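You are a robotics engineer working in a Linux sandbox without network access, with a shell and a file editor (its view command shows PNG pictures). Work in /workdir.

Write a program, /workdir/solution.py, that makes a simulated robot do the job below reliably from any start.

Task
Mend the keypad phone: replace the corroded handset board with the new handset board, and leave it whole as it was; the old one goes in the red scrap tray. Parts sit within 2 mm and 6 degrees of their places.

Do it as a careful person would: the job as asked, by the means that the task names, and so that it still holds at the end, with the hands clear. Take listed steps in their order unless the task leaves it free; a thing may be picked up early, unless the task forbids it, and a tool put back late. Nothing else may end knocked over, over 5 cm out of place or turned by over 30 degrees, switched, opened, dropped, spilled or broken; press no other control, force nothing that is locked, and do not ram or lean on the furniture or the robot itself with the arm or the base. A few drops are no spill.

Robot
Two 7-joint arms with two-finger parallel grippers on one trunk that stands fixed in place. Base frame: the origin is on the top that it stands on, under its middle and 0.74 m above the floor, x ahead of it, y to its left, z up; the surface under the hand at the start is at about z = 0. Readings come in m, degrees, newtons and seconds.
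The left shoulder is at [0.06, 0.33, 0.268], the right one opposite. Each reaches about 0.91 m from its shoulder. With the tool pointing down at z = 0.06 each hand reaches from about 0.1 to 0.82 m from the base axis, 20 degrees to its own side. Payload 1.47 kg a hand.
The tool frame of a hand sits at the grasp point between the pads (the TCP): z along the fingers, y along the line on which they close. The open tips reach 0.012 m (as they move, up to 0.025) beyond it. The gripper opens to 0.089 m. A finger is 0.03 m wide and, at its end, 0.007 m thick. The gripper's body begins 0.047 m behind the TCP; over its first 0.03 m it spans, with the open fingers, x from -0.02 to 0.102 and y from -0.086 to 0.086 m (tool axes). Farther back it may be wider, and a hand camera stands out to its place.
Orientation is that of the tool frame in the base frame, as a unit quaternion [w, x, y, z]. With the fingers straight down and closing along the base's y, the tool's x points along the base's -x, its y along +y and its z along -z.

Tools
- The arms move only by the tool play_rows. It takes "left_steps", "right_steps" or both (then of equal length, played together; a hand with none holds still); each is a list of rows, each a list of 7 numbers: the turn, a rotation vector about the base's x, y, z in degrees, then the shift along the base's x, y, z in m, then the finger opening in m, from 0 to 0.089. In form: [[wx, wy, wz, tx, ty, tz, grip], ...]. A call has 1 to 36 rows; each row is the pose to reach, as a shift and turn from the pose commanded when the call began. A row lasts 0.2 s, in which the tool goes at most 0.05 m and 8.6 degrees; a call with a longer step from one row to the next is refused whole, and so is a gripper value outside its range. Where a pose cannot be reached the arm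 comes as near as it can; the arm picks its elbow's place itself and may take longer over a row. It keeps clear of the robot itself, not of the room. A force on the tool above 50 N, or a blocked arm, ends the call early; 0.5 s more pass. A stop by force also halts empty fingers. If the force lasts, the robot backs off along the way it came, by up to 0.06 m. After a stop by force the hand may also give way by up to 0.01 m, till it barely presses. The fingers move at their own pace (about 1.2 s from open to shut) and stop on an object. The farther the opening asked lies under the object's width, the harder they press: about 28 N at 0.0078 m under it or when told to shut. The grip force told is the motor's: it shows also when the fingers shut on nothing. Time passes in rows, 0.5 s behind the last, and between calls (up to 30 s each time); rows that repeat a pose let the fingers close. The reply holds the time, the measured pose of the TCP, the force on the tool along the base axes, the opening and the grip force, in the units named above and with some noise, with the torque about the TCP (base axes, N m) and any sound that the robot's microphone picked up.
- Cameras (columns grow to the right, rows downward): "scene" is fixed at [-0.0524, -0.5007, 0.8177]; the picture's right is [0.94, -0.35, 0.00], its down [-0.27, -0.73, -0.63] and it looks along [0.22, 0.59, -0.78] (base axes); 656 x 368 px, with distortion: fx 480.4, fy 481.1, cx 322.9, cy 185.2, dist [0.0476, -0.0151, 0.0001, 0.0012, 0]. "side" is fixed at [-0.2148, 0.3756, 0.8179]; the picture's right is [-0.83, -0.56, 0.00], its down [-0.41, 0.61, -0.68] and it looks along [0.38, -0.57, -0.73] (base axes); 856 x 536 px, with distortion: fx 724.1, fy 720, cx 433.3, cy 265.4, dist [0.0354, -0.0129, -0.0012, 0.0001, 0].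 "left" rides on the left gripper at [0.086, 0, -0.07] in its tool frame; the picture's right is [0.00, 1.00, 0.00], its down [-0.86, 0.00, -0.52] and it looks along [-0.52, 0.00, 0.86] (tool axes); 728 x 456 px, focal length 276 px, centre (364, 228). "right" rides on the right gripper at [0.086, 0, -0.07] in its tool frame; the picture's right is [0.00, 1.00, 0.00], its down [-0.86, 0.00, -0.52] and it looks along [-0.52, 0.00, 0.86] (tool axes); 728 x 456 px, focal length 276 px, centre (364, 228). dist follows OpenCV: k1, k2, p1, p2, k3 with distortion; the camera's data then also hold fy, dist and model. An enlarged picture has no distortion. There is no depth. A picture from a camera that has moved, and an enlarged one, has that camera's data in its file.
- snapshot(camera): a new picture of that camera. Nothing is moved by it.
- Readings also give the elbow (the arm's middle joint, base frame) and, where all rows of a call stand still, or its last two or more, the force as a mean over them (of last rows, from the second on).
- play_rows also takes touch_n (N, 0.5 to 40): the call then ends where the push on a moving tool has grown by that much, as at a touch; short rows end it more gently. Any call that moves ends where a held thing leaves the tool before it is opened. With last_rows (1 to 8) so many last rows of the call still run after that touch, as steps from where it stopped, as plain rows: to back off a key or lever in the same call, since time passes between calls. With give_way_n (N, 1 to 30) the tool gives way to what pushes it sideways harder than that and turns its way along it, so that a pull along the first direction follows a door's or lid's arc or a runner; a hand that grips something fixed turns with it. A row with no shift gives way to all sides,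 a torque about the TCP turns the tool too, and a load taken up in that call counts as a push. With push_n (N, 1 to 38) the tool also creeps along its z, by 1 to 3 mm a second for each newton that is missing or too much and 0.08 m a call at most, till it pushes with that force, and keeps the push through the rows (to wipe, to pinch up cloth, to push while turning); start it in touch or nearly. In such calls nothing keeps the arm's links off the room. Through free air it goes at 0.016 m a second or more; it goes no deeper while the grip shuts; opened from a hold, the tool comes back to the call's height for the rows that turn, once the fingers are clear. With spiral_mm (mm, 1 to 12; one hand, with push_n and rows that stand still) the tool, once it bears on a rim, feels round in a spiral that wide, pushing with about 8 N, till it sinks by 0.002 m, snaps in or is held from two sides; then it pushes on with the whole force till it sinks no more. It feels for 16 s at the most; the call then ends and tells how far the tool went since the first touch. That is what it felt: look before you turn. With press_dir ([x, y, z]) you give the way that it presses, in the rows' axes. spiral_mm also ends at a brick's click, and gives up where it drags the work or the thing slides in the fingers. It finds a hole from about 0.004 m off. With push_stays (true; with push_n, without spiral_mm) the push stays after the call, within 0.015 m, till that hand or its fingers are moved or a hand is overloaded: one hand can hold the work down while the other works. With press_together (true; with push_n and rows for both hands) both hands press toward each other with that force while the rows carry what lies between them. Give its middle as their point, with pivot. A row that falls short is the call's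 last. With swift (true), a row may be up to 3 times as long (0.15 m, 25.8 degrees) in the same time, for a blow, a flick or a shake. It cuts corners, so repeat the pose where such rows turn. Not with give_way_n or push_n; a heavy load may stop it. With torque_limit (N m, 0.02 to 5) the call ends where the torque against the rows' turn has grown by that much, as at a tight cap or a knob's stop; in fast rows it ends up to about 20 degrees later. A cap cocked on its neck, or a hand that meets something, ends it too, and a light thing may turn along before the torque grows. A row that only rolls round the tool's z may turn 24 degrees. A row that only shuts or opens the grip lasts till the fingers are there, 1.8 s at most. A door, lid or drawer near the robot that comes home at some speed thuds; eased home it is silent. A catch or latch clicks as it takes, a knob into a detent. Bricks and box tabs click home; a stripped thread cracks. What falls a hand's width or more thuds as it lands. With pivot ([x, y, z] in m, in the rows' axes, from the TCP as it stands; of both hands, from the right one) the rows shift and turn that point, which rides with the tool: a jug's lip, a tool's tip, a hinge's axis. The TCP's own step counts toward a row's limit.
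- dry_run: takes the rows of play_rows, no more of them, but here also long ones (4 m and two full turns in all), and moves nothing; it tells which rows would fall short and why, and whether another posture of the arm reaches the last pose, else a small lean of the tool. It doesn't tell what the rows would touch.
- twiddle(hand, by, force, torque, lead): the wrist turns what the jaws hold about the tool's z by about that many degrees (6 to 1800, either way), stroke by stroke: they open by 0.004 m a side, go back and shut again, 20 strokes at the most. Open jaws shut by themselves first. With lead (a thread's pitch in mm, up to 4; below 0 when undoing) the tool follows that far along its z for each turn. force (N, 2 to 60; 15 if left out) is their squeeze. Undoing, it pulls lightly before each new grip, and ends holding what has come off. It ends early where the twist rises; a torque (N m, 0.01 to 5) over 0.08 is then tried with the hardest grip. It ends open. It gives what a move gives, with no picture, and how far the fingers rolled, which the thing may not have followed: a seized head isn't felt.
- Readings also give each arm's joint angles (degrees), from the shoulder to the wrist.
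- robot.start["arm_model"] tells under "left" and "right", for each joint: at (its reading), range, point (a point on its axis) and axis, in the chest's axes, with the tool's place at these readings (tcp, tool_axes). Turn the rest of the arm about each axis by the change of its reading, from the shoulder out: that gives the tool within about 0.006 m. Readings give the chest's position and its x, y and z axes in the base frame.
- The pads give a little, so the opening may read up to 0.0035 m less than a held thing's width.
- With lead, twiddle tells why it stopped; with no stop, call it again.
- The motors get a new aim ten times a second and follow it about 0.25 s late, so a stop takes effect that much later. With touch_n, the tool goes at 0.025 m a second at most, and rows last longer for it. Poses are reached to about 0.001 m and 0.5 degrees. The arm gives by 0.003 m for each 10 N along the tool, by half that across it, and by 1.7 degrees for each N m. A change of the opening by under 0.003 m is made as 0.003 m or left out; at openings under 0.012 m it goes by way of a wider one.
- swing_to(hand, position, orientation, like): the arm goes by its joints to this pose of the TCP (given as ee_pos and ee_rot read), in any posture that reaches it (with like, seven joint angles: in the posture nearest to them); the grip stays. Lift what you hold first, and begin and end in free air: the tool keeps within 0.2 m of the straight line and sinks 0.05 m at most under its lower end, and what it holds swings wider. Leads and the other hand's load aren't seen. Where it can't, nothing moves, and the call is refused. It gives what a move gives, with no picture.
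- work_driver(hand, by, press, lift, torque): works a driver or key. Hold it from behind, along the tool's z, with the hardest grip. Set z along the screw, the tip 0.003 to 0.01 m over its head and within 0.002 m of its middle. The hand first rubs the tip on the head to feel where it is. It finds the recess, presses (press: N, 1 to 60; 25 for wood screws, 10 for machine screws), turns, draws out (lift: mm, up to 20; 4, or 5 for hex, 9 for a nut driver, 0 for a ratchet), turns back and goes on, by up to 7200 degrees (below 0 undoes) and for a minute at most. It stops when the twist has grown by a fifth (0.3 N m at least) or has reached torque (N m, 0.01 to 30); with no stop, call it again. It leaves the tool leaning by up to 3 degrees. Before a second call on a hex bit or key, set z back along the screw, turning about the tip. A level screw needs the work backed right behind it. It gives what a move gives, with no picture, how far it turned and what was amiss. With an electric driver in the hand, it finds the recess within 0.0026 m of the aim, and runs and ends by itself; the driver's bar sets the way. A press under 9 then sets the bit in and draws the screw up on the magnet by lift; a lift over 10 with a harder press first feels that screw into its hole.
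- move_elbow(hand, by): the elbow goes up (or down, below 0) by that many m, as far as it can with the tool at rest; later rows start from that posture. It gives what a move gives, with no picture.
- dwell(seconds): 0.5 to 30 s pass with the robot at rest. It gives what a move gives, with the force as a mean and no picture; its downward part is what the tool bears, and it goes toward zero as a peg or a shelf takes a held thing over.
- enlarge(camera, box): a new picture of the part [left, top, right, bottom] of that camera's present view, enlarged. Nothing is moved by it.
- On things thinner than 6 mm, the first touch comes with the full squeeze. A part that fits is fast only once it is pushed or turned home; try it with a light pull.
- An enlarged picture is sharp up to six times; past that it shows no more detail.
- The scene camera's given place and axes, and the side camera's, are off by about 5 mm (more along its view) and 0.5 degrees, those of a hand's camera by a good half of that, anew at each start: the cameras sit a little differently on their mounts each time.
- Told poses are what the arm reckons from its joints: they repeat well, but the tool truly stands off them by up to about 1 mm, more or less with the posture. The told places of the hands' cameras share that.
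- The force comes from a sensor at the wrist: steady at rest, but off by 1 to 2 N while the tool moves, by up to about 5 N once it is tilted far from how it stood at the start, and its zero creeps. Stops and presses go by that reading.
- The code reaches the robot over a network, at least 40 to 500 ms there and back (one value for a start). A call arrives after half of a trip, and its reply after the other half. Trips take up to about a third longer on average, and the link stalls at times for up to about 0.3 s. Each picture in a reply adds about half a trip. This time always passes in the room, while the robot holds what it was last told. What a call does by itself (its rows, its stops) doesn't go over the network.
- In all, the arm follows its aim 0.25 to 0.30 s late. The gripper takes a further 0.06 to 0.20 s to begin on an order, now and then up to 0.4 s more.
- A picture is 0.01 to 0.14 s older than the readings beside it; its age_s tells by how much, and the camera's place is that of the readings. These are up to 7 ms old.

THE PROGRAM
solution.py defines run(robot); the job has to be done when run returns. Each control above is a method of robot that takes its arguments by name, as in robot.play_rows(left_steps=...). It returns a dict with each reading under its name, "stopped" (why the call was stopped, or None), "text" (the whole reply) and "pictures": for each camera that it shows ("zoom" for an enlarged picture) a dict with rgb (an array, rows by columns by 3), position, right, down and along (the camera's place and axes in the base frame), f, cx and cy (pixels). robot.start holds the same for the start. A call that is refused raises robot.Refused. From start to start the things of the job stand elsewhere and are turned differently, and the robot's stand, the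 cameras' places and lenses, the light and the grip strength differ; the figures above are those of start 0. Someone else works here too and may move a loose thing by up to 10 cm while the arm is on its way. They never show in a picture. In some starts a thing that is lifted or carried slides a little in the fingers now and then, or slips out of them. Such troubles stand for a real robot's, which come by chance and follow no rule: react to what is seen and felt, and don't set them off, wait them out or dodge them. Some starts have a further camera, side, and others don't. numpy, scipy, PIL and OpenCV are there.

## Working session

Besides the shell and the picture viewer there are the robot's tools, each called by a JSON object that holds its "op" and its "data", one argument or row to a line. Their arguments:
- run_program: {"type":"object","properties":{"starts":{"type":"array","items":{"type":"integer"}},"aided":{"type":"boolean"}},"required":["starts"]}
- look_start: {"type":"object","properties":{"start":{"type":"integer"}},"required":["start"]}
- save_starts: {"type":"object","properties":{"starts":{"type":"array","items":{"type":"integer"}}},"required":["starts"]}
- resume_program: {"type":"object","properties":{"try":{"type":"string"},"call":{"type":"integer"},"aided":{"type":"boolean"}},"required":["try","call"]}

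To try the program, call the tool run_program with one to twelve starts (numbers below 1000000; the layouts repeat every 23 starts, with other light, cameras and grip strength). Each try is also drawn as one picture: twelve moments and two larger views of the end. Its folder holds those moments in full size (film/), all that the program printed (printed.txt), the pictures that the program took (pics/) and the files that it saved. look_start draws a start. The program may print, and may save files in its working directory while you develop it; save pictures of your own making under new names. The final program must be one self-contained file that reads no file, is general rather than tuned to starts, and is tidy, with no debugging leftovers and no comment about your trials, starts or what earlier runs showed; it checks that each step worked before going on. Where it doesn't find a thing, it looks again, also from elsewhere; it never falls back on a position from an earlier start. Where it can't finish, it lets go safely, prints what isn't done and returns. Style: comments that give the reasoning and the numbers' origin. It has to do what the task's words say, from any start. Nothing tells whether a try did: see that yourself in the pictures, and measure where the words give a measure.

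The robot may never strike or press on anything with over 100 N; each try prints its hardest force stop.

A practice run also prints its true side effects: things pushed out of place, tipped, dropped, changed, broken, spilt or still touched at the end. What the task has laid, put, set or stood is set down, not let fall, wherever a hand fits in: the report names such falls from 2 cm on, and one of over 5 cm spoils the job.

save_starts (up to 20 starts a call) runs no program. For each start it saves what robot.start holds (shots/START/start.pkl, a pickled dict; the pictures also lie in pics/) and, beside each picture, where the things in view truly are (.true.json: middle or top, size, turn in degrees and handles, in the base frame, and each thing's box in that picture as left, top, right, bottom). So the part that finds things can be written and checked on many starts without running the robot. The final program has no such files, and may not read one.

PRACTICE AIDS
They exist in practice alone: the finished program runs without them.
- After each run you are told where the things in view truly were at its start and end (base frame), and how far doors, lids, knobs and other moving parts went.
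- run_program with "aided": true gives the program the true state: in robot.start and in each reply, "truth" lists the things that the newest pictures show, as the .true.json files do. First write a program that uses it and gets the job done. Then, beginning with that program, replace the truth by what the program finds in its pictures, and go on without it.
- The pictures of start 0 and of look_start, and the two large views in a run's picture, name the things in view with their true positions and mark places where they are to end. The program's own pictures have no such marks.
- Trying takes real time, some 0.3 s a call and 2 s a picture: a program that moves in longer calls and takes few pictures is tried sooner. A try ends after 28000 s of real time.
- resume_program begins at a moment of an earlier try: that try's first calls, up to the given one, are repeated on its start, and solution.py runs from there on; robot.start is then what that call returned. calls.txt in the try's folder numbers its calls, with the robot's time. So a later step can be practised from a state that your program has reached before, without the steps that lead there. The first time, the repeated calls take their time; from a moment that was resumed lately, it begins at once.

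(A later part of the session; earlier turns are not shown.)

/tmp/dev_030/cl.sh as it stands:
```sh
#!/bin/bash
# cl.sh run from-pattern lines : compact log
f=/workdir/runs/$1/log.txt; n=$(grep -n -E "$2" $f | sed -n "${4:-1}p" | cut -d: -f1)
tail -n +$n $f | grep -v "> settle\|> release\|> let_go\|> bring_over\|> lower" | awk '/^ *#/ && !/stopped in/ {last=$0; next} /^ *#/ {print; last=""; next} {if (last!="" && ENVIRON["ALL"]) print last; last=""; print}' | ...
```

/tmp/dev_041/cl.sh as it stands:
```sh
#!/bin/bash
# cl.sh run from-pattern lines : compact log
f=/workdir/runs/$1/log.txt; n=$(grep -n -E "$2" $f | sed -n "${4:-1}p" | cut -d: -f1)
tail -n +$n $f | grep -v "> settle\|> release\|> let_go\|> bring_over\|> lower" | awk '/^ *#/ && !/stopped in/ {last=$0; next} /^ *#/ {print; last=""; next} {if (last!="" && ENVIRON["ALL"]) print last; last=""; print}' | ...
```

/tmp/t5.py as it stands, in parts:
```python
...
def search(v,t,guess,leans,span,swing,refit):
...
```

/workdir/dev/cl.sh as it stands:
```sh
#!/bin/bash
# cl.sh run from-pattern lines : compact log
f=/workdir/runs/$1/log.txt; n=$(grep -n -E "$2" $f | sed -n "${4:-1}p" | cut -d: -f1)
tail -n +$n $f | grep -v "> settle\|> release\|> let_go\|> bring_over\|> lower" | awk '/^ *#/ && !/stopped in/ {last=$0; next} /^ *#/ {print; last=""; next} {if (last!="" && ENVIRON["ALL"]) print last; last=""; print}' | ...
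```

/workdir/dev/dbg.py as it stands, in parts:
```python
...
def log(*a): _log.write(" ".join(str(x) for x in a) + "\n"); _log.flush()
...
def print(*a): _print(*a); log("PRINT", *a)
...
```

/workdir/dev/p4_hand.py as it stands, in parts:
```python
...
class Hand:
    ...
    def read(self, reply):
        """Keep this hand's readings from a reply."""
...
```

{"op": "run_program", "data": {
  "starts": [55,56,57,58,59,60,61,62,63,64,65,66]
}}

```text
start 55: the program ran to its end; ended at 541 s after 291 calls; force stops 0; side effects: none; picture: runs/045_start55/film.png
truly, at the start (base frame, m): new handset board middle [0.074, -0.14, 0.015], turned -101.0 degrees; keypad middle [0.163, 0.0, 0.031], turned -90.0 degrees; small display middle [0.211, 0.0, 0.029], turned -90.0 degrees; front cover middle [0.19, 0.0, 0.029], turned -90.0 degrees; scrap top [0.243, -0.193, 0.006], turned -89.0 degrees; leaflet middle [0.502, 0.047, 0.133], turned -96.0 degrees; red scrap tray middle [0.243, -0.193, 0.015], turned -89.0 degrees; clamp jaw middle [0.18, -0.451, 0.015], turned -90.0 degrees; thumb nut middle [0.247, -0.56, 0.014], turned -90.0 degrees; grey clamp rest middle [0.185, -0.515, 0.008], turned -90.0 degrees; cleaned circuit board middle [0.185, -0.545, 0.015], turned -90.0 degrees; cream cover rest middle [0.185, 0.185, 0.008], turned -90.0 degrees; copper heat sink middle [0.12, -0.555, 0.012], turned -90.0 degrees; leaflet middle [0.469, -0.74, 0.133], turned -90.0 degrees
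truly, at the end (base frame, m): new handset board middle [0.19, 0.0, 0.027], turned -90.0 degrees; keypad middle [0.163, 0.0, 0.031], turned -90.0 degrees; small display middle [0.212, 0.0, 0.029], turned -90.0 degrees; receiver capsule middle [0.24, 0.0, 0.029], turned -90.0 degrees; front cover middle [0.19, 0.0, 0.029], turned -90.0 degrees; corroded handset board middle [0.244, -0.195, 0.007], turned -179.0 degrees; scrap top [0.243, -0.193, 0.006], turned -89.0 degrees; washer middle [0.247, -0.492, 0.015], turned -90.0 degrees; thumb nut middle [0.247, -0.56, 0.014], turned -90.0 degrees; washer middle [0.247, -0.447, 0.015], turned -90.0 degrees; cleaned circuit board middle [0.185, -0.545, 0.015], turned -90.0 degrees; leaflet middle [0.469, -0.74, 0.133], turned -90.0 degrees; brown return box right front ear middle [0.271, 0.631, 0.002], turned to -0.0 degrees (shut 90.0, open 0.0); clamp jaw middle [0.18, -0.451, 0.015], turned -90.0 degrees; grey clamp rest middle [0.185, -0.515, 0.008], turned -90.0 degrees; mended orange phone middle [0.15, 0.465, 0.008], turned -90.0 degrees
truly, parts that move: brown return box right front ear turns from 90 (shut) to 0 (open) degrees: -0 at the start, -0 to -0 on the way, -0 at the end; brown return box front wall turns from 90 (shut) to 0 (open) degrees: -0 at the start, -0 to -0 on the way, -0 at the end; brown return box right side turns from 90 (shut) to 0 (open) degrees: 0 at the start, 0 to 0 on the way, 0 at the end; brown return box left front ear turns from 90 (shut) to 0 (open) degrees: -0 at the start, -0 to -0 on the way, -0 at the end

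start 56: the program ran to its end; ended at 572 s after 316 calls; force stops 0; side effects: none; picture: runs/045_start56/film.png
truly, at the start (base frame, m): new handset board middle [0.052, -0.146, 0.015], turned -92.0 degrees; keypad middle [0.163, 0.0, 0.031], turned -90.0 degrees; small display middle [0.211, 0.0, 0.029], turned -90.0 degrees; front cover middle [0.19, 0.0, 0.029], turned -90.0 degrees; scrap top [0.268, -0.143, 0.006], turned -102.0 degrees; leaflet middle [0.459, -0.096, 0.133], turned -95.0 degrees; red scrap tray middle [0.268, -0.143, 0.015], turned -102.0 degrees; cream cover rest middle [0.185, 0.185, 0.008], turned -90.0 degrees; clamp jaw middle [0.18, -0.451, 0.015], turned -90.0 degrees
truly, at the end (base frame, m): new handset board middle [0.19, 0.0, 0.027], turned -90.0 degrees; keypad middle [0.163, 0.0, 0.031], turned -90.0 degrees; small display middle [0.212, 0.0, 0.029], turned -90.0 degrees; receiver capsule middle [0.24, 0.0, 0.029], turned -90.0 degrees; front cover middle [0.19, 0.0, 0.029], turned -90.0 degrees; corroded handset board middle [0.267, -0.145, 0.007], turned 168.0 degrees; scrap top [0.268, -0.144, 0.006], turned -102.0 degrees; washer middle [0.247, -0.492, 0.015], turned -90.0 degrees; thumb nut middle [0.247, -0.56, 0.014], turned -90.0 degrees; washer middle [0.247, -0.447, 0.015], turned -90.0 degrees; cleaned circuit board middle [0.185, -0.545, 0.015], turned -90.0 degrees; brown return box right front ear middle [0.271, 0.631, 0.002], turned to -0.0 degrees (shut 90.0, open 0.0); leaflet middle [0.469, -0.74, 0.133], turned -90.0 degrees; clamp jaw middle [0.18, -0.451, 0.015], turned -90.0 degrees; grey clamp rest middle [0.185, -0.515, 0.008], turned -90.0 degrees; mended orange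 phone middle [0.15, 0.465, 0.008], turned -90.0 degrees
truly, parts that move: brown return box right front ear turns from 90 (shut) to 0 (open) degrees: -0 at the start, -0 to -0 on the way, -0 at the end; brown return box inner wall turns from 90 (shut) to 0 (open) degrees: -0 at the start, -0 to -0 on the way, -0 at the end; brown return box right side turns from 90 (shut) to 0 (open) degrees: 0 at the start, 0 to 0 on the way, 0 at the end; brown return box left front ear turns from 90 (shut) to 0 (open) degrees: -0 at the start, -0 to -0 on the way, -0 at the end

start 57: the program ran to its end; ended at 749 s after 369 calls; force stops 0; side effects: none; picture: runs/045_start57/film.png
truly, at the start (base frame, m): new handset board middle [0.079, -0.15, 0.015], turned -94.0 degrees; keypad middle [0.163, 0.0, 0.031], turned -90.0 degrees; small display middle [0.211, 0.0, 0.029], turned -90.0 degrees; front cover middle [0.19, 0.0, 0.029], turned -90.0 degrees; scrap top [0.248, -0.181, 0.006], turned -88.0 degrees; leaflet middle [0.474, 0.015, 0.133], turned -83.0 degrees; thumb nut middle [0.247, -0.56, 0.014], turned -90.0 degrees; leaflet middle [0.469, -0.74, 0.133], turned -90.0 degrees; clamp jaw middle [0.18, -0.451, 0.015], turned -90.0 degrees; cream cover rest middle [0.185, 0.185, 0.008], turned -90.0 degrees; grey clamp rest middle [0.185, -0.515, 0.008], turned -90.0 degrees; cleaned circuit board middle [0.185, -0.545, 0.015], turned -90.0 degrees; red scrap tray middle [0.248, -0.181, 0.015], turned -88.0 degrees; clamp jaw middle [0.12, -0.451, 0.015], turned -90.0 degrees
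truly, at the end (base frame, m): new handset board middle [0.19, 0.0, 0.027], turned -90.0 degrees; keypad middle [0.163, 0.0, 0.031], turned -90.0 degrees; small display middle [0.212, 0.0, 0.029], turned -90.0 degrees; receiver capsule middle [0.24, 0.0, 0.029], turned -89.0 degrees; front cover middle [0.19, 0.0, 0.029], turned -90.0 degrees; corroded handset board middle [0.248, -0.182, 0.007], turned -178.0 degrees; scrap top [0.248, -0.181, 0.006], turned -88.0 degrees; washer middle [0.247, -0.492, 0.015], turned -90.0 degrees; thumb nut middle [0.247, -0.56, 0.014], turned -90.0 degrees; washer middle [0.247, -0.447, 0.015], turned -90.0 degrees; cleaned circuit board middle [0.185, -0.545, 0.015], turned -90.0 degrees; leaflet middle [0.469, -0.74, 0.133], turned -90.0 degrees; clamp jaw middle [0.18, -0.451, 0.015], turned -90.0 degrees; grey clamp rest middle [0.185, -0.515, 0.008], turned -90.0 degrees; mended orange phone middle [0.15, 0.465, 0.008], turned -90.0 degrees; copper heat sink middle [0.12, -0.555, 0.012], turned -90.0 degrees
Trying again: the new board does not go into its seat.

start 58: the program ran to its end; ended at 482 s after 292 calls; force stops 0; side effects: none; picture: runs/045_start58/film.png
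truly, at the start (base frame, m): new handset board middle [0.092, -0.117, 0.015], turned -102.0 degrees; keypad middle [0.163, 0.0, 0.031], turned -90.0 degrees; small display middle [0.211, 0.0, 0.029], turned -90.0 degrees; front cover middle [0.19, 0.0, 0.029], turned -90.0 degrees; scrap top [0.245, -0.2, 0.006], turned -79.0 degrees; leaflet middle [0.463, -0.102, 0.133], turned -85.0 degrees; red scrap tray middle [0.245, -0.2, 0.015], turned -79.0 degrees; cream cover rest middle [0.185, 0.185, 0.008], turned -90.0 degrees; grey clamp rest middle [0.185, -0.515, 0.008], turned -90.0 degrees; leaflet middle [0.469, -0.74, 0.133], turned -90.0 degrees
truly, at the end (base frame, m): new handset board middle [0.19, 0.0, 0.027], turned -90.0 degrees; keypad middle [0.164, 0.0, 0.031], turned -90.0 degrees; small display middle [0.212, 0.0, 0.029], turned -90.0 degrees; receiver capsule middle [0.24, 0.0, 0.029], turned -90.0 degrees; front cover middle [0.19, 0.0, 0.029], turned -90.0 degrees; corroded handset board middle [0.246, -0.201, 0.007], turned -169.0 degrees; scrap top [0.245, -0.2, 0.006], turned -79.0 degrees; washer middle [0.247, -0.492, 0.015], turned -90.0 degrees; thumb nut middle [0.247, -0.56, 0.014], turned -90.0 degrees; washer middle [0.247, -0.447, 0.015], turned -90.0 degrees; cleaned circuit board middle [0.185, -0.545, 0.015], turned -90.0 degrees; leaflet middle [0.469, -0.74, 0.133], turned -90.0 degrees; clamp jaw middle [0.18, -0.451, 0.015], turned -90.0 degrees; grey clamp rest middle [0.185, -0.515, 0.008], turned -90.0 degrees; mended orange phone middle [0.15, 0.465, 0.008], turned -90.0 degrees; copper heat sink middle [0.12, -0.555, 0.012], turned -90.0 degrees

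start 59: the program ran to its end; ended at 596 s after 335 calls; force stops 0; side effects: none; picture: runs/045_start59/film.png
truly, at the start (base frame, m): new handset board middle [0.077, -0.13, 0.015], turned -105.0 degrees; keypad middle [0.163, 0.0, 0.031], turned -90.0 degrees; small display middle [0.211, 0.0, 0.029], turned -90.0 degrees; front cover middle [0.19, 0.0, 0.029], turned -90.0 degrees; leaflet middle [0.478, 0.077, 0.133], turned -89.0 degrees; red scrap tray middle [0.241, -0.185, 0.015], turned -103.0 degrees; cream cover rest middle [0.185, 0.185, 0.008], turned -90.0 degrees; washer middle [0.247, -0.447, 0.015], turned -90.0 degrees; washer middle [0.247, -0.492, 0.015], turned -90.0 degrees; clamp jaw middle [0.18, -0.451, 0.015], turned -90.0 degrees
truly, at the end (base frame, m): new handset board middle [0.19, 0.0, 0.027], turned -90.0 degrees; keypad middle [0.163, 0.0, 0.031], turned -90.0 degrees; small display middle [0.212, 0.0, 0.029], turned -90.0 degrees; receiver capsule middle [0.24, 0.0, 0.029], turned -91.0 degrees; front cover middle [0.19, 0.0, 0.029], turned -90.0 degrees; corroded handset board middle [0.241, -0.185, 0.007], turned 167.0 degrees; scrap top [0.241, -0.185, 0.006], turned -103.0 degrees; washer middle [0.247, -0.492, 0.015], turned -90.0 degrees; thumb nut middle [0.247, -0.56, 0.014], turned -90.0 degrees; washer middle [0.247, -0.447, 0.015], turned -90.0 degrees; cleaned circuit board middle [0.185, -0.545, 0.015], turned -90.0 degrees; leaflet middle [0.469, -0.74, 0.133], turned -90.0 degrees; brown return box right front ear middle [0.271, 0.631, 0.002], turned to -0.0 degrees (shut 90.0, open 0.0); clamp jaw middle [0.18, -0.451, 0.015], turned -90.0 degrees; grey clamp rest middle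 [0.185, -0.515, 0.008], turned -90.0 degrees; mended orange phone middle [0.15, 0.465, 0.008], turned -90.0 degrees
truly, parts that move: brown return box right front ear turns from 90 (shut) to 0 (open) degrees: -0 at the start, -0 to -0 on the way, -0 at the end; brown return box inner wall turns from 90 (shut) to 0 (open) degrees: -0 at the start, -0 to -0 on the way, -0 at the end; brown return box wall top turns from 90 (shut) to 0 (open) degrees: -0 at the start, -0 to -0 on the way, -0 at the end; brown return box front wall turns from 90 (shut) to 0 (open) degrees: -0 at the start, -0 to -0 on the way, -0 at the end; brown return box right side turns from 90 (shut) to 0 (open) degrees: 0 at the start, 0 to 0 on the way, 0 at the end; brown return box left front ear turns from 90 (shut) to 0 (open) degrees: -0 at the start, -0 to -0 on the way, -0 at the end

start 60: the program ran to its end; ended at 811 s after 416 calls; force stops 0; side effects: none; picture: runs/045_start60/film.png
truly, at the start (base frame, m): new handset board middle [0.116, -0.129, 0.015], turned -89.0 degrees; keypad middle [0.163, 0.0, 0.031], turned -90.0 degrees; small display middle [0.211, 0.0, 0.029], turned -90.0 degrees; front cover middle [0.19, 0.0, 0.029], turned -90.0 degrees; scrap top [0.31, -0.042, 0.006], turned -86.0 degrees; leaflet middle [0.483, 0.099, 0.133], turned -92.0 degrees; red scrap tray middle [0.31, -0.042, 0.015], turned -86.0 degrees; cream cover rest middle [0.185, 0.185, 0.008], turned -90.0 degrees; purple board rest middle [0.117, -0.167, 0.008], turned -89.0 degrees; washer middle [0.247, -0.447, 0.015], turned -90.0 degrees; clamp jaw middle [0.18, -0.451, 0.015], turned -90.0 degrees
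truly, at the end (base frame, m): new handset board middle [0.19, 0.0, 0.027], turned -90.0 degrees; keypad middle [0.163, 0.0, 0.031], turned -90.0 degrees; small display middle [0.212, 0.0, 0.029], turned -90.0 degrees; receiver capsule middle [0.239, 0.0, 0.029], turned -89.0 degrees; front cover middle [0.19, 0.0, 0.029], turned -90.0 degrees; corroded handset board middle [0.31, -0.042, 0.007], turned -176.0 degrees; scrap top [0.31, -0.042, 0.006], turned -86.0 degrees; washer middle [0.247, -0.492, 0.015], turned -90.0 degrees; thumb nut middle [0.247, -0.56, 0.014], turned -90.0 degrees; washer middle [0.247, -0.447, 0.015], turned -90.0 degrees; cleaned circuit board middle [0.185, -0.545, 0.015], turned -90.0 degrees; leaflet middle [0.469, -0.74, 0.133], turned -90.0 degrees; brown return box right front ear middle [0.271, 0.631, 0.002], turned to -0.0 degrees (shut 90.0, open 0.0); clamp jaw middle [0.18, -0.451, 0.015], turned -90.0 degrees; grey clamp rest middle [0.185, -0.515, 0.008], turned -90.0 degrees; mended orange phone middle [0.15, 0.465, 0.008], turned -90.0 degrees
truly, parts that move: brown return box right front ear turns from 90 (shut) to 0 (open) degrees: -0 at the start, -0 to -0 on the way, -0 at the end; brown return box inner wall turns from 90 (shut) to 0 (open) degrees: -0 at the start, -0 to -0 on the way, -0 at the end; brown return box front wall turns from 90 (shut) to 0 (open) degrees: -0 at the start, -0 to -0 on the way, -0 at the end; brown return box right side turns from 90 (shut) to 0 (open) degrees: 0 at the start, 0 to 0 on the way, 0 at the end
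Trying again: the receiver capsule slipped out of the fingers.
Trying another grip: the fingers do not get down round the receiver capsule.
Trying another grip: the fingers do not get down round the receiver capsule.
Trying another grip: the fingers do not get down round the receiver capsule.
Trying another grip: the fingers do not get down round the receiver capsule.
Trying another grip: the fingers do not get down round the receiver capsule.
Trying another grip: the fingers do not get down round the receiver capsule.
Trying another grip: the fingers do not get down round the receiver capsule.
Trying another grip: the fingers do not get down round the receiver capsule.
Trying another grip: the fingers do not get down round the receiver capsule.
Trying another grip: the fingers do not get down round the receiver capsule.
Trying another grip: the fingers do not get down round the receiver capsule.
Trying another grip: the fingers do not get down round the receiver capsule.

start 61: the program ran to its end; ended at 580 s after 299 calls; force stops 0; side effects: none; picture: runs/045_start61/film.png
truly, at the start (base frame, m): new handset board middle [0.08, -0.133, 0.015], turned -95.0 degrees; keypad middle [0.163, 0.0, 0.031], turned -90.0 degrees; small display middle [0.211, 0.0, 0.029], turned -90.0 degrees; front cover middle [0.19, 0.0, 0.029], turned -90.0 degrees; scrap top [0.266, -0.225, 0.006], turned -97.0 degrees; leaflet middle [0.489, 0.012, 0.133], turned -96.0 degrees; red scrap tray middle [0.266, -0.225, 0.015], turned -97.0 degrees; cream cover rest middle [0.185, 0.185, 0.008], turned -90.0 degrees; washer middle [0.247, -0.447, 0.015], turned -90.0 degrees; washer middle [0.247, -0.492, 0.015], turned -90.0 degrees; clamp jaw middle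 [0.18, -0.451, 0.015], turned -90.0 degrees
truly, at the end (base frame, m): new handset board middle [0.19, 0.0, 0.027], turned -90.0 degrees; keypad middle [0.163, 0.0, 0.031], turned -90.0 degrees; small display middle [0.212, 0.0, 0.029], turned -90.0 degrees; receiver capsule middle [0.239, 0.0, 0.029], turned -90.0 degrees; front cover middle [0.19, 0.0, 0.029], turned -90.0 degrees; corroded handset board middle [0.266, -0.226, 0.007], turned 173.0 degrees; scrap top [0.266, -0.226, 0.006], turned -97.0 degrees; washer middle [0.247, -0.492, 0.015], turned -90.0 degrees; thumb nut middle [0.247, -0.56, 0.014], turned -90.0 degrees; washer middle [0.247, -0.447, 0.015], turned -90.0 degrees; cleaned circuit board middle [0.185, -0.545, 0.015], turned -90.0 degrees; brown return box right front ear middle [0.271, 0.631, 0.002], turned to -0.0 degrees (shut 90.0, open 0.0); leaflet middle [0.469, -0.74, 0.133], turned -90.0 degrees; clamp jaw middle [0.18, -0.451, 0.015], turned -90.0 degrees; grey clamp rest middle [0.185, -0.515, 0.008], turned -90.0 degrees; mended orange phone middle [0.15, 0.465, 0.008], turned -90.0 degrees
truly, parts that move: brown return box right front ear turns from 90 (shut) to 0 (open) degrees: -0 at the start, -0 to -0 on the way, -0 at the end; brown return box inner wall turns from 90 (shut) to 0 (open) degrees: -0 at the start, -0 to -0 on the way, -0 at the end; brown return box wall top turns from 90 (shut) to 0 (open) degrees: -0 at the start, -0 to -0 on the way, -0 at the end; brown return box front wall turns from 90 (shut) to 0 (open) degrees: -0 at the start, -0 to -0 on the way, -0 at the end; brown return box right side turns from 90 (shut) to 0 (open) degrees: 0 at the start, 0 to 0 on the way, 0 at the end; brown return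 box left front ear turns from 90 (shut) to 0 (open) degrees: -0 at the start, -0 to -0 on the way, -0 at the end

start 62: the program ran to its end; ended at 499 s after 295 calls; force stops 0; side effects: none; picture: runs/045_start62/film.png
truly, at the start (base frame, m): new handset board middle [0.056, -0.118, 0.015], turned -86.0 degrees; keypad middle [0.163, 0.0, 0.031], turned -90.0 degrees; small display middle [0.211, 0.0, 0.029], turned -90.0 degrees; front cover middle [0.19, 0.0, 0.029], turned -90.0 degrees; scrap top [0.24, -0.193, 0.006], turned -91.0 degrees; leaflet middle [0.462, -0.091, 0.133], turned -90.0 degrees; red scrap tray middle [0.24, -0.193, 0.015], turned -91.0 degrees; cream cover rest middle [0.185, 0.185, 0.008], turned -90.0 degrees; washer middle [0.247, -0.447, 0.015], turned -90.0 degrees; washer middle [0.247, -0.492, 0.015], turned -90.0 degrees; clamp jaw middle [0.18, -0.451, 0.015], turned -90.0 degrees; clamp jaw middle [0.12, -0.451, 0.015], turned -90.0 degrees
truly, at the end (base frame, m): new handset board middle [0.19, 0.0, 0.027], turned -90.0 degrees; keypad middle [0.163, 0.0, 0.031], turned -90.0 degrees; small display middle [0.212, 0.0, 0.029], turned -90.0 degrees; receiver capsule middle [0.239, 0.0, 0.029], turned -88.0 degrees; front cover middle [0.19, 0.0, 0.029], turned -90.0 degrees; corroded handset board middle [0.241, -0.194, 0.007], turned 179.0 degrees; scrap top [0.241, -0.193, 0.006], turned -91.0 degrees; washer middle [0.247, -0.492, 0.015], turned -90.0 degrees; thumb nut middle [0.247, -0.56, 0.014], turned -90.0 degrees; washer middle [0.247, -0.447, 0.015], turned -90.0 degrees; cleaned circuit board middle [0.185, -0.545, 0.015], turned -90.0 degrees; brown return box right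 front ear middle [0.271, 0.631, 0.002], turned to -0.0 degrees (shut 90.0, open 0.0); leaflet middle [0.469, -0.74, 0.133], turned -90.0 degrees; clamp jaw middle [0.18, -0.451, 0.015], turned -90.0 degrees; grey clamp rest middle [0.185, -0.515, 0.008], turned -90.0 degrees; mended orange phone middle [0.15, 0.465, 0.008], turned -90.0 degrees
truly, parts that move: brown return box right front ear turns from 90 (shut) to 0 (open) degrees: -0 at the start, -0 to -0 on the way, -0 at the end; brown return box inner wall turns from 90 (shut) to 0 (open) degrees: -0 at the start, -0 to -0 on the way, -0 at the end; brown return box front wall turns from 90 (shut) to 0 (open) degrees: -0 at the start, -0 to -0 on the way, -0 at the end; brown return box right side turns from 90 (shut) to 0 (open) degrees: 0 at the start, 0 to 0 on the way, 0 at the end

start 63: the program ran to its end; ended at 606 s after 340 calls; force stops 0; side effects: none; picture: runs/045_start63/film.png
truly, at the start (base frame, m): new handset board middle [0.111, -0.131, 0.015], turned -110.0 degrees; keypad middle [0.163, 0.0, 0.031], turned -90.0 degrees; small display middle [0.211, 0.0, 0.029], turned -90.0 degrees; front cover middle [0.19, 0.0, 0.029], turned -90.0 degrees; scrap top [0.268, -0.158, 0.006], turned -108.0 degrees; leaflet middle [0.467, 0.001, 0.133], turned -85.0 degrees; red scrap tray middle [0.268, -0.158, 0.015], turned -108.0 degrees; clamp jaw middle [0.18, -0.451, 0.015], turned -90.0 degrees; thumb nut middle [0.247, -0.56, 0.014], turned -90.0 degrees; grey clamp rest middle [0.185, -0.515, 0.008], turned -90.0 degrees
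truly, at the end (base frame, m): new handset board middle [0.19, 0.0, 0.027], turned -90.0 degrees; keypad middle [0.163, 0.0, 0.031], turned -90.0 degrees; small display middle [0.212, 0.0, 0.029], turned -90.0 degrees; receiver capsule middle [0.24, 0.0, 0.029], turned -91.0 degrees; front cover middle [0.19, 0.0, 0.029], turned -90.0 degrees; corroded handset board middle [0.267, -0.158, 0.007], turned 162.0 degrees; scrap top [0.267, -0.157, 0.006], turned -108.0 degrees; washer middle [0.247, -0.492, 0.015], turned -90.0 degrees; thumb nut middle [0.247, -0.56, 0.014], turned -90.0 degrees; washer middle [0.247, -0.447, 0.015], turned -90.0 degrees; cleaned circuit board middle [0.185, -0.545, 0.015], turned -90.0 degrees; leaflet middle [0.469, -0.74, 0.133], turned -90.0 degrees; clamp jaw middle [0.18, -0.451, 0.015], turned -90.0 degrees; grey clamp rest middle [0.185, -0.515, 0.008], turned -90.0 degrees; mended orange phone middle [0.15, 0.465, 0.008], turned -90.0 degrees; copper heat sink middle [0.12, -0.555, 0.012], turned -90.0 degrees
Trying again: the receiver capsule does not go into its seat.

start 64: the program ran to its end; ended at 536 s after 307 calls; force stops 0; side effects: none; picture: runs/045_start64/film.png
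truly, at the start (base frame, m): new handset board middle [0.064, -0.138, 0.015], turned -98.0 degrees; keypad middle [0.163, 0.0, 0.031], turned -90.0 degrees; small display middle [0.211, 0.0, 0.029], turned -90.0 degrees; front cover middle [0.19, 0.0, 0.029], turned -90.0 degrees; scrap top [0.261, -0.174, 0.006], turned -112.0 degrees; leaflet middle [0.466, 0.094, 0.133], turned -94.0 degrees; red scrap tray middle [0.261, -0.174, 0.015], turned -112.0 degrees; cream cover rest middle [0.185, 0.185, 0.008], turned -90.0 degrees; clamp jaw middle [0.18, -0.451, 0.015], turned -90.0 degrees
truly, at the end (base frame, m): new handset board middle [0.19, 0.0, 0.027], turned -90.0 degrees; keypad middle [0.163, 0.0, 0.031], turned -90.0 degrees; small display middle [0.212, 0.0, 0.029], turned -90.0 degrees; receiver capsule middle [0.239, 0.0, 0.029], turned -90.0 degrees; front cover middle [0.19, 0.0, 0.029], turned -90.0 degrees; corroded handset board middle [0.26, -0.174, 0.007], turned 158.0 degrees; scrap top [0.261, -0.174, 0.006], turned -112.0 degrees; washer middle [0.247, -0.492, 0.015], turned -90.0 degrees; thumb nut middle [0.247, -0.56, 0.014], turned -90.0 degrees; washer middle [0.247, -0.447, 0.015], turned -90.0 degrees; cleaned circuit board middle [0.185, -0.545, 0.015], turned -90.0 degrees; leaflet middle [0.469, -0.74, 0.133], turned -90.0 degrees; brown return box right front ear middle [0.271, 0.631, 0.002], turned to -0.0 degrees (shut 90.0, open 0.0); clamp jaw middle [0.18, -0.451, 0.015], turned -90.0 degrees; grey clamp rest middle [0.185, -0.515, 0.008], turned -90.0 degrees; mended orange phone middle [0.15, 0.465, 0.008], turned -90.0 degrees
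truly, parts that move: brown return box right front ear turns from 90 (shut) to 0 (open) degrees: -0 at the start, -0 to -0 on the way, -0 at the end; brown return box inner wall turns from 90 (shut) to 0 (open) degrees: -0 at the start, -0 to -0 on the way, -0 at the end; brown return box front wall turns from 90 (shut) to 0 (open) degrees: -0 at the start, -0 to -0 on the way, -0 at the end; brown return box right side turns from 90 (shut) to 0 (open) degrees: 0 at the start, 0 to 0 on the way, 0 at the end; brown return box left front ear turns from 90 (shut) to 0 (open) degrees: -0 at the start, -0 to -0 on the way, -0 at the end

start 65: the program ran to its end; ended at 643 s after 383 calls; force stops 0; side effects: none; picture: runs/045_start65/film.png
truly, at the start (base frame, m): new handset board middle [0.106, -0.13, 0.015], turned -98.0 degrees; keypad middle [0.163, 0.0, 0.031], turned -90.0 degrees; small display middle [0.211, 0.0, 0.029], turned -90.0 degrees; front cover middle [0.19, 0.0, 0.029], turned -90.0 degrees; scrap top [0.275, -0.165, 0.006], turned -73.0 degrees; leaflet middle [0.46, 0.002, 0.133], turned -92.0 degrees; red scrap tray middle [0.275, -0.165, 0.015], turned -73.0 degrees; washer middle [0.247, -0.447, 0.015], turned -90.0 degrees; washer middle [0.247, -0.492, 0.015], turned -90.0 degrees; clamp jaw middle [0.18, -0.451, 0.015], turned -90.0 degrees
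truly, at the end (base frame, m): new handset board middle [0.19, 0.0, 0.027], turned -90.0 degrees; keypad middle [0.163, 0.0, 0.031], turned -90.0 degrees; small display middle [0.212, 0.0, 0.029], turned -90.0 degrees; receiver capsule middle [0.24, 0.0, 0.029], turned -90.0 degrees; front cover middle [0.19, 0.0, 0.029], turned -90.0 degrees; corroded handset board middle [0.275, -0.165, 0.007], turned -163.0 degrees; scrap top [0.275, -0.165, 0.006], turned -73.0 degrees; washer middle [0.247, -0.492, 0.015], turned -90.0 degrees; thumb nut middle [0.247, -0.56, 0.014], turned -90.0 degrees; washer middle [0.247, -0.447, 0.015], turned -90.0 degrees; cleaned circuit board middle [0.185, -0.545, 0.015], turned -90.0 degrees; leaflet middle [0.469, -0.74, 0.133], turned -90.0 degrees; clamp jaw middle [0.18, -0.451, 0.015], turned -90.0 degrees; grey clamp rest middle [0.185, -0.515, 0.008], turned -90.0 degrees; mended orange phone middle [0.15, 0.465, 0.008], turned -90.0 degrees; brown return box inner wall middle [0.15, 0.577, 0.002], turned to -0.0 degrees (shut 90.0, open 0.0)
truly, parts that move: brown return box inner wall turns from 90 (shut) to 0 (open) degrees: -0 at the start, -0 to -0 on the way, -0 at the end; brown return box wall top turns from 90 (shut) to 0 (open) degrees: -0 at the start, -0 to -0 on the way, -0 at the end; brown return box front wall turns from 90 (shut) to 0 (open) degrees: -0 at the start, -0 to -0 on the way, -0 at the end; brown return box left front ear turns from 90 (shut) to 0 (open) degrees: -0 at the start, -0 to -0 on the way, -0 at the end
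Trying again: the keypad does not go into its seat.

start 66: the program ran to its end; ended at 578 s after 300 calls; force stops 0; side effects: none; picture: runs/045_start66/film.png
truly, at the start (base frame, m): new handset board middle [0.072, -0.141, 0.015], turned -94.0 degrees; keypad middle [0.163, 0.0, 0.031], turned -90.0 degrees; small display middle [0.211, 0.0, 0.029], turned -90.0 degrees; front cover middle [0.19, 0.0, 0.029], turned -90.0 degrees; scrap top [0.234, -0.153, 0.006], turned -78.0 degrees; leaflet middle [0.467, -0.009, 0.133], turned -86.0 degrees; cream cover rest middle [0.185, 0.185, 0.008], turned -90.0 degrees; red scrap tray middle [0.234, -0.153, 0.015], turned -78.0 degrees; thumb nut middle [0.247, -0.56, 0.014], turned -90.0 degrees; grey clamp rest middle [0.185, -0.515, 0.008], turned -90.0 degrees; leaflet middle [0.469, -0.74, 0.133], turned -90.0 degrees
truly, at the end (base frame, m): new handset board middle [0.19, 0.0, 0.027], turned -90.0 degrees; keypad middle [0.163, 0.0, 0.031], turned -90.0 degrees; small display middle [0.212, 0.0, 0.029], turned -90.0 degrees; receiver capsule middle [0.239, 0.0, 0.029], turned -90.0 degrees; front cover middle [0.19, 0.0, 0.029], turned -90.0 degrees; corroded handset board middle [0.235, -0.154, 0.007], turned -168.0 degrees; scrap top [0.234, -0.153, 0.006], turned -78.0 degrees; washer middle [0.247, -0.492, 0.015], turned -90.0 degrees; thumb nut middle [0.247, -0.56, 0.014], turned -90.0 degrees; washer middle [0.247, -0.447, 0.015], turned -90.0 degrees; cleaned circuit board middle [0.185, -0.545, 0.015], turned -90.0 degrees; leaflet middle [0.469, -0.74, 0.133], turned -90.0 degrees; clamp jaw middle [0.18, -0.451, 0.015], turned -90.0 degrees; grey clamp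 rest middle [0.185, -0.515, 0.008], turned -90.0 degrees; mended orange phone middle [0.15, 0.465, 0.008], turned -90.0 degrees; brown return box inner wall middle [0.15, 0.577, 0.002], turned to -0.0 degrees (shut 90.0, open 0.0)
truly, parts that move: brown return box inner wall turns from 90 (shut) to 0 (open) degrees: -0 at the start, -0 to -0 on the way, -0 at the end
```

```bash
cd /workdir; echo == 60; n=$(grep -n "capsule slipped" runs/045_start60/log.txt | head -1 | cut -d: -f1); sed -n "$((n-14)),$((n))p" runs/045_start60/log.txt | sed -e 's/^ *//' -e 's/ J \[.*//' | cut -c1-130;  grep "clasp receiver" runs/045_start60/log.txt | cut -c1-100; echo == 57; W=120 dev/cl.sh 045_start57 "> seat" 75 1 | cut -c1-140
```

```text
== 60
> settle (212.15 -0.27 59.12|0.22 0.00 180.00) 
> lower (212.15 -0.27 52.42|0.22 0.00 180.00) 
#100 t205 r (212.30 -0.10 52.90|0.57 0.23 -0.11) F [-0.4, 0.0, 0.3] w20.0 0.0 stopped in row 13 (right hand): the force on the too
misfit 0.16 -0.08
look v101 receiver capsule (211.99 -0.26 27.08|0.08 0.38 0.03) q 0.95 4
misfit 0.16 -0.08
#102 t208 r (212.30 -0.10 52.90|0.57 0.23 -0.11) F [-0.4, 0.0, 0.0] w14.1 27.8 
#103 t210 r (212.40 0.20 58.60|0.57 0.23 -0.11) F [-0.4, 0.1, 0.1] w14.1 27.8 
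#104 t212 r (212.40 0.10 66.00|0.57 0.23 -0.11) F [-0.7, 0.0, 0.0] w14.1 28.1 
misfit 0.13 -0.02
look v105 receiver capsule (212.19 -0.16 40.25|0.53 0.31 -0.05) q 0.91 4
grip (0.29 0.03 25.64|0.09 -0.09 -0.04)
> bring_over (205.78 185.35 5.84|-0.01 0.00 0.00) 
#106 t215 r (207.00 150.40 65.90|0.11 0.00 -0.00) F [-0.3, 0.1, 0.2] w0.0 22.2 stopped in row 9 (right hand): the held thing left 
PRINT Trying again: the receiver capsule slipped out of the fingers.
 > clasp receiver capsule (238.99 0.41 27.08|0.18 0.00 0.00) G(t0 c15 p0 w14 a0) 
 > clasp receiver capsule (212.15 -0.27 27.18|0.22 0.00 0.00) G(t0 c15 p0 w14 a0) 
 > clasp receiver capsule (208.61 96.98 2.09|0.42 0.00 0.00) G(t0 c15 p0 w14 a0) 
 > clasp receiver capsule (208.69 96.82 1.91|0.40 0.00 0.00) G(t0 c5 p12 w14 a0) 
 > clasp receiver capsule (208.40 96.95 2.09|0.45 0.00 0.00) G(t0 c-5 p-12 w14 a0) 
 > clasp receiver capsule (208.67 96.83 1.95|0.41 0.00 0.00) G(t0 c0 p12 w14 a0) 
 > clasp receiver capsule (208.84 96.98 2.00|0.35 0.00 0.00) G(t0 c0 p-12 w14 a0) 
 > clasp receiver capsule (208.78 96.66 1.99|0.45 0.00 0.00) G(t0 c0 p-30 w14 a0) 
 > clasp receiver capsule (208.96 96.74 1.96|0.42 0.00 0.00) G(t0 c2 p12 w14 a0) 
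 > clasp receiver capsule (208.81 96.96 2.00|0.43 0.00 0.00) G(t0 c2 p-12 w14 a0) 
 > clasp receiver capsule (208.67 96.83 2.08|0.48 0.00 0.00) G(t0 c2 p-30 w14 a0) 
 > clasp receiver capsule (208.64 96.93 2.05|0.51 0.00 0.00) G(t0 c-2 p12 w14 a0) 
 > clasp receiver capsule (208.48 96.76 2.06|0.44 0.00 0.00) G(t0 c-2 p-12 w14 a0) 
 > clasp receiver capsule (208.58 96.73 2.11|0.41 0.00 0.00) G(t0 c-2 p-30 w14 a0) 
 > clasp receiver capsule (208.72 96.88 2.07|0.34 0.00 0.00) G(t90 c0 p12 w6 a0) 
 > clasp receiver capsule (205.16 186.58 6.96|0.45 0.00 0.00) G(t0 c15 p0 w14 a0) 
== 57
> seat (189.2 -0.5 25.6|0.1 -0.3 -0.1)  m 0.4 0.0
v175 new board (189.2 -0.9 42.7|-0.1 -0.2 -0.0) q 0.9 4 grip (1.0 -0.0 23.2|0.2 12.0 0.0) m 0.3 -0.4
v177 new board (189.2 -0.9 31.1|0.3 -0.5 -0.3) q 0.9 4 grip (1.0 -0.0 23.2|0.2 12.0 0.0) m 0.5 -0.1
#178 t383 l (190.2 -0.6 52.0|0.5 11.5 -0.1) F [-0.1, -0.5, -0.5] w42.0 27.8 T8 m 0.3 3.3 m 0.2 -0.3
v180 new board (189.1 -0.6 34.2|-0.1 0.0 0.0) q 0.9 4 grip (0.9 -0.0 23.2|0.2 11.8 0.1) m 0.3 -0.0
v182 new board (188.9 -0.6 32.1|0.3 -0.3 -0.3) q 0.9 4 grip (0.9 -0.0 23.2|0.2 11.8 0.1) m 0.4 0.6
#183 t390 l (189.8 -0.3 52.2|0.5 11.5 -0.1) F [-0.1, -0.6, -0.1] w42.0 27.1 T8 m 0.5 3.4 m 0.3 -0.2
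v185 new board (189.4 -0.9 34.4|0.3 -0.2 -0.3) q 0.9 4 grip (0.9 -0.0 23.2|0.2 11.8 0.1) m 0.2 -0.4
v194 new board (189.0 -0.9 31.3|-0.0 -0.2 0.0) q 0.9 4 grip (0.9 -0.0 23.2|0.2 11.8 0.0) m 0.6 -0.1
#195 t412 l (190.0 -0.7 51.9|0.2 11.5 0.1) F [-0.1, -0.6, -0.1] w42.0 27.2 T7 m 0.2 3.1 m 0.3 -0.3
v197 new board (189.0 -0.8 34.1|-0.0 0.0 0.0) q 0.9 4 grip (0.8 -0.0 23.2|0.2 11.5 0.0) m 0.3 -0.2
v209 new board (188.9 -0.7 31.0|-0.0 -0.2 -0.2) q 0.9 4 grip (0.8 -0.0 23.1|0.1 11.5 0.1) m 0.4 -0.4
#210 t441 l (190.0 -0.6 52.0|0.1 11.2 -0.1) F [-0.3, -0.7, -0.5] w42.0 27.5 T7 m 0.2 3.2 m 0.2 -0.2
v212 new board (189.2 -1.1 34.2|-0.0 0.0 -0.1) q 0.9 4 grip (0.7 -0.0 23.1|0.1 11.3 0.0)
PRINT Trying again: the new board does not go into its seat.
#213 t447 l (189.8 -0.5 51.8|0.1 11.2 -0.1) F [-0.1, -0.6, -0.4] w42.0 27.4 T12
> find new board  m 0.6 -0.4
v217 new board (189.0 -0.7 27.0|0.4 1.0 -0.1) q 0.9 4 m 0.4 2.8 m 0.4 2.8 m 0.0 1.0
> clasp new board (189.0 -0.7 27.0|0.4 0.0 0.0) G(t0 c11 p12 w42 a0)  m 0.4 0.9
v221 new board (188.8 -0.3 26.9|0.3 1.1 -0.1) q 0.8 4 m 0.4 0.9 m 0.2 1.1
v225 new board (189.1 -1.0 42.7|0.4 1.1 -0.1) q 0.9 4 grip (0.8 -0.0 23.0|0.1 10.9 0.1)
> seat (189.2 -0.5 25.6|0.1 -0.3 -0.1)  m 0.1 -0.3
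v227 new board (189.4 -1.0 42.8|-0.0 -0.2 -0.2) q 0.9 4 grip (0.8 -0.0 23.1|0.1 10.9 0.1) m 0.3 -0.5
v231 new board (188.6 -0.8 31.5|0.2 -0.2 -0.1) q 0.9 4 grip (0.9 -0.0 23.0|0.1 10.9 0.1) m 0.6 -0.0
#232 t482 l (191.0 -0.4 50.6|0.4 10.6 0.0) F [0.3, -0.4, -0.4] w42.0 27.0 T9 m 1.1 1.9
> find new board  m 0.5 -1.3
v236 new board (189.8 -0.6 25.9|0.2 -0.1 -0.1) q 0.9 4 m 0.6 0.4
> swing (330.0 520.0 350.0|90.0 0.0 180.0)  J [24.6, -42.0, -39.7, 122.1, -25.2, 92.3, 82.1]
> swing (230.0 0.0 350.0|0.0 0.0 180.0)  J [62.1, -20.7, 0.3, 117.5, 0.3, 83.2, 62.4]
> find capsule  m 0.1 -0.0
```

```bash
cd /workdir; echo == 63; W=120 dev/cl.sh 045_start63 "> seat \(23" 60 1 | cut -c1-140; echo == 65; W=120 dev/cl.sh 045_start65 "> seat \(16" 60 1 | cut -c1-140
```

```text
== 63

== 65
> seat (164.4 -0.0 27.2|-0.1 0.0 0.0)  m 0.3 0.1
v299 keypad (164.3 0.1 37.9|0.2 -0.2 0.3) q 0.9 4 grip (0.8 0.0 28.0|-0.0 -0.1 0.0) m 1.2 0.7
v303 keypad (165.8 0.0 33.0|0.0 -3.2 0.3) q 0.9 4 grip (1.0 0.3 28.6|-0.0 2.9 -0.4) m 1.1 0.9 m 0.6 0.2
v311 keypad (165.0 0.2 33.7|-0.0 0.1 -0.2) q 0.9 4 grip (0.8 0.3 28.5|0.0 2.7 -0.4) m 0.7 0.4 m 0.6 0.1
v316 keypad (165.0 0.1 33.2|-0.1 0.1 -0.1) q 0.9 4 grip (0.8 0.3 28.5|0.0 2.7 -0.4) m 0.6 0.0
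#317 t536 r (164.8 -0.3 57.1|-0.2 2.9 -0.5) F [0.4, -0.4, 0.7] w31.5 16.1 T11 m 0.9 1.3 m 0.4 0.2
v319 keypad (164.0 -0.1 35.0|-0.1 0.6 -0.0) q 0.9 4 grip (0.6 0.3 28.4|0.0 2.2 -0.5) m 0.1 -0.2
v322 keypad (164.3 0.1 33.4|-0.1 -0.2 0.2) q 0.9 4 grip (0.6 0.3 28.4|0.0 2.2 -0.5) m 0.2 0.3
#323 t544 r (165.5 -0.2 57.2|-0.1 2.5 -0.3) F [0.4, -0.1, 0.6] w31.5 15.7 T11 m 0.5 1.5 m 0.3 -0.0
v325 keypad (164.9 -0.5 34.7|-0.1 0.3 0.2) q 0.9 4 grip (0.6 0.3 28.4|0.0 2.1 -0.5)
PRINT Trying again: the keypad does not go into its seat.
#326 t550 r (165.6 -0.2 57.2|-0.1 2.5 -0.4) F [0.3, -0.1, 0.7] w31.5 15.7 T13
> find keypad  m 0.8 -1.1
v330 keypad (164.1 -0.1 27.2|-0.1 -0.2 -0.4) q 0.9 4 m 0.3 0.1
> find front cover  m 0.1 0.0
v332 front cover (218.6 239.4 6.9|-0.3 -0.2 0.1) q 0.8 2 m 241.1 -19.1
> find capsule  m 0.5 -0.1
v334 capsule (239.8 0.1 27.1|0.2 0.4 0.0) q 0.9 4 m 0.2 0.0
> find display  m 0.1 -0.1
v336 display (212.0 -0.1 26.8|-0.2 -0.4 0.1) q 1.0 4 m 0.1 -0.1
> find keypad  m 0.1 -0.0
v338 keypad (164.0 -0.2 27.0|-0.1 -0.3 -0.1) q 0.9 4 m 0.4 -0.0
> find front cover  m 0.1 0.2
v340 front cover (218.7 239.5 7.0|-0.2 -0.2 0.3) q 0.8 2 m 241.2 -19.0 m 0.0 0.3
> clasp front cover (218.7 239.5 7.0|-0.2 0.0 0.0) G(t0 c15 p0 w48 a0)  m 0.1 0.2
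v344 front cover (218.6 239.4 7.0|-0.2 -0.2 0.1) q 0.8 2tail: invalid number of lines: ‘+’
```

```bash
cd /workdir; cat > /tmp/b1.py <<'EOF'
import re,glob,numpy as np
num=r'(-?[\d.]+)'
L=re.compile(r'look v\d+ ([a-z ]+) \('+' '.join([num]*3)+r'\|'+' '.join([num]*3))
R=[]
for f in sorted(glob.glob('runs/03[01]_*/log.txt')+glob.glob('runs/04[25]_*/log.txt')):
    t=open(f).read()
    m=re.search(r'> seat \((18\d\.\d+|19\d\.\d+) '+num+' '+num,t)
    if not m: continue
    seat=np.array([float(x) for x in m.groups()])
    part=t[m.start():]; part=part[:part.index('> swing')]
    looks=[[float(x) for x in g[1:]] for g in L.findall(part) if g[0]=='new board']
    # first lowering
    a=part.index('> lower'); low=re.search(r'#\d+ t\d+ l \('+' '.join([num]*3)+r'.*\n.*misfit '+num+' '+num,part[a:])
    g=re.findall(r'grip \('+' '.join([num]*3),part[:a])[-1]
    x=float(low.group(1))-float(g[0]); y=float(low.group(2))-float(g[1])
    fin=np.array(looks[-1][:3]); n=part.count('> lower')
    R.append([*(fin-seat),x-seat[0],y-seat[1],float(low.group(5)),n,x-fin[0],y-fin[1]])
    print(f[5:-8],seat,np.round(R[-1],2))
R=np.array(R); print(R.mean(0).round(2),R.std(0).round(2))
EOF
python3 /tmp/b1.py; grep -n "> seat" runs/045_start63/log.txt
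```

```text
030_start31 [189.01   0.45  25.54] [ 0.64 -0.73  0.44  0.03 -0.13  2.26  1.   -0.61  0.6 ]
030_start32 [189.19  -0.36  26.56] [ 0.43  0.03 -0.03  0.35 -0.12  0.02  1.   -0.08 -0.15]
030_start33 [189.42  -0.3   26.52] [ 0.34  0.07 -0.06 -0.01  0.13  1.57  1.   -0.35  0.06]
030_start36 [189.21   0.3   26.16] [ 0.   -0.16  0.13  0.1  -0.32  1.5   1.    0.1  -0.16]
030_start37 [189.29   0.64  25.74] [-0.05 -0.28  0.09  0.56 -0.43  0.43  1.    0.61 -0.15]
030_start38 [189.82   0.2   25.66] [ 0.22  0.18  0.12  0.    0.27  1.02  1.   -0.22  0.09]
030_start39 [189.7   -0.44  26.14] [ 0.2  -0.24  0.27 -0.1  -0.04  2.67  2.   -0.3   0.2 ]
030_start40 [1.8945e+02 5.0000e-02 2.6290e+01] [ 0.45  0.23 -0.08  0.34 -0.3   0.64  1.   -0.11 -0.53]
030_start41 [189.89   0.52  26.42] [-0.02 -0.47  0.    0.07  0.16  1.83  1.    0.09  0.63]
030_start42 [189.67  -0.33  25.76] [-0.14  0.1  -0.12 -0.01  0.19  1.82  1.    0.13  0.09]
031_start34 [189.52  -0.39  26.33] [ 0.61 -0.03  0.18  0.53 -0.18  1.81  1.   -0.08 -0.15]
031_start35 [1.8964e+02 4.0000e-02 2.5960e+01] [ 0.43  0.04  0.09 -0.04 -0.24  2.    1.   -0.47 -0.28]
042_start44 [189.91  -0.44  26.17] [-0.09 -0.08 -0.06 -0.15  0.    0.25  1.   -0.06  0.08]
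042_start45 [189.99  -0.51  26.5 ] [ 0.34 -0.07  0.12  0.44  0.24  0.38  1.    0.1   0.31]
042_start46 [189.46   0.76  25.93] [ 0.35  0.12  0.07  0.51 -0.08  1.55  1.    0.16 -0.2 ]
042_start47 [189.71   0.81  25.37] [ 0.11 -0.29 -0.17  0.1  -0.35  0.45  1.   -0.01 -0.06]
042_start48 [ 1.8953e+02 -6.0000e-02  2.5850e+01] [ 0.35 -0.03  0.09  0.    0.32  1.69  1.   -0.35  0.35]
042_start49 [189.42  -0.5   26.39] [-0.07 -0.2  -0.01 -0.13 -0.2   0.11  1.   -0.06  0.  ]
042_start51 [1.8979e+02 3.0000e-02 2.6670e+01] [ 0.72 -0.44  0.    0.17 -0.12  1.39  1.   -0.55  0.32]
042_start52 [ 1.8939e+02 -6.0000e-02  2.6150e+01] [ 0.49 -0.01  0.08  0.44  0.3   1.08  1.   -0.05  0.31]
042_start53 [189.25   0.24  25.01] [ 0.31  0.43  0.33  0.23  0.23  0.52  1.   -0.08 -0.2 ]
042_start54 [189.6    0.32  26.07] [-0.19 -0.37  0.02  0.05 -0.29  0.46  1.    0.24  0.08]
045_start55 [189.4    0.44  26.08] [ 0.41 -0.33  0.15  0.05 -0.61  1.5   1.   -0.36 -0.28]
045_start56 [189.01  -0.27  25.91] [ 0.34 -0.2   0.27  0.45 -0.36  0.58  1.    0.11 -0.16]
045_start57 [189.23  -0.59  25.6 ] [ 0.62 -0.04  0.33 -0.06  0.06  3.38  7.   -0.68  0.1 ]
045_start58 [1.8928e+02 8.0000e-02 2.6200e+01] [-0.15  0.07  0.13  0.13  0.08  0.95  1.    0.28  0.01]
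045_start59 [189.03   1.01  25.9 ] [ 0.08 -0.13  0.02  0.07 -0.31  1.31  1.   -0.01 -0.18]
045_start60 [188.54   0.22  25.77] [ 0.35 -0.17  0.05  0.54 -0.61  2.21  1.    0.19 -0.44]
045_start61 [189.01   0.27  25.64] [ 0.31  0.23  0.25 -0.02 -0.04  0.6   1.   -0.33 -0.27]
045_start62 [1.8917e+02 5.0000e-02 2.6190e+01] [ 0.5  -0.09  0.08 -0.15 -0.34  1.73  1.   -0.65 -0.25]
045_start63 [189.66  -0.33  25.79] [ 0.13  0.38  0.21  0.18 -0.23  1.99  1.    0.05 -0.61]
045_start64 [1.9041e+02 1.7000e-01 2.6250e+01] [0.17 0.   0.28 0.24 0.   1.55 1.   0.07 0.  ]
045_start65 [1.8884e+02 1.5000e-01 2.6140e+01] [ 0.94 -0.09 -0.15  0.05  0.03  3.01  6.   -0.89  0.12]
045_start66 [1.8931e+02 1.2000e-01 2.6230e+01] [ 0.34 -0.26 -0.07  0.17  0.05  0.84  1.   -0.17  0.31]
[ 0.28 -0.08  0.09  0.15 -0.1   1.33  1.35 -0.13 -0.01] [0.27 0.24 0.15 0.21 0.25 0.82 1.3  0.31 0.28]
342: > seat (189.66 -0.33 25.79|0.10 -0.12 0.01) 
416: > seat (240.17 0.44 27.51|0.04 0.00 0.00) 
527: > seat (211.85 0.16 27.36|-0.07 0.00 0.00) 
578: > seat (164.41 0.14 27.52|0.02 0.00 0.00) 
644: > seat (190.79 0.77 26.43|-0.05 -0.40 0.27) 
```

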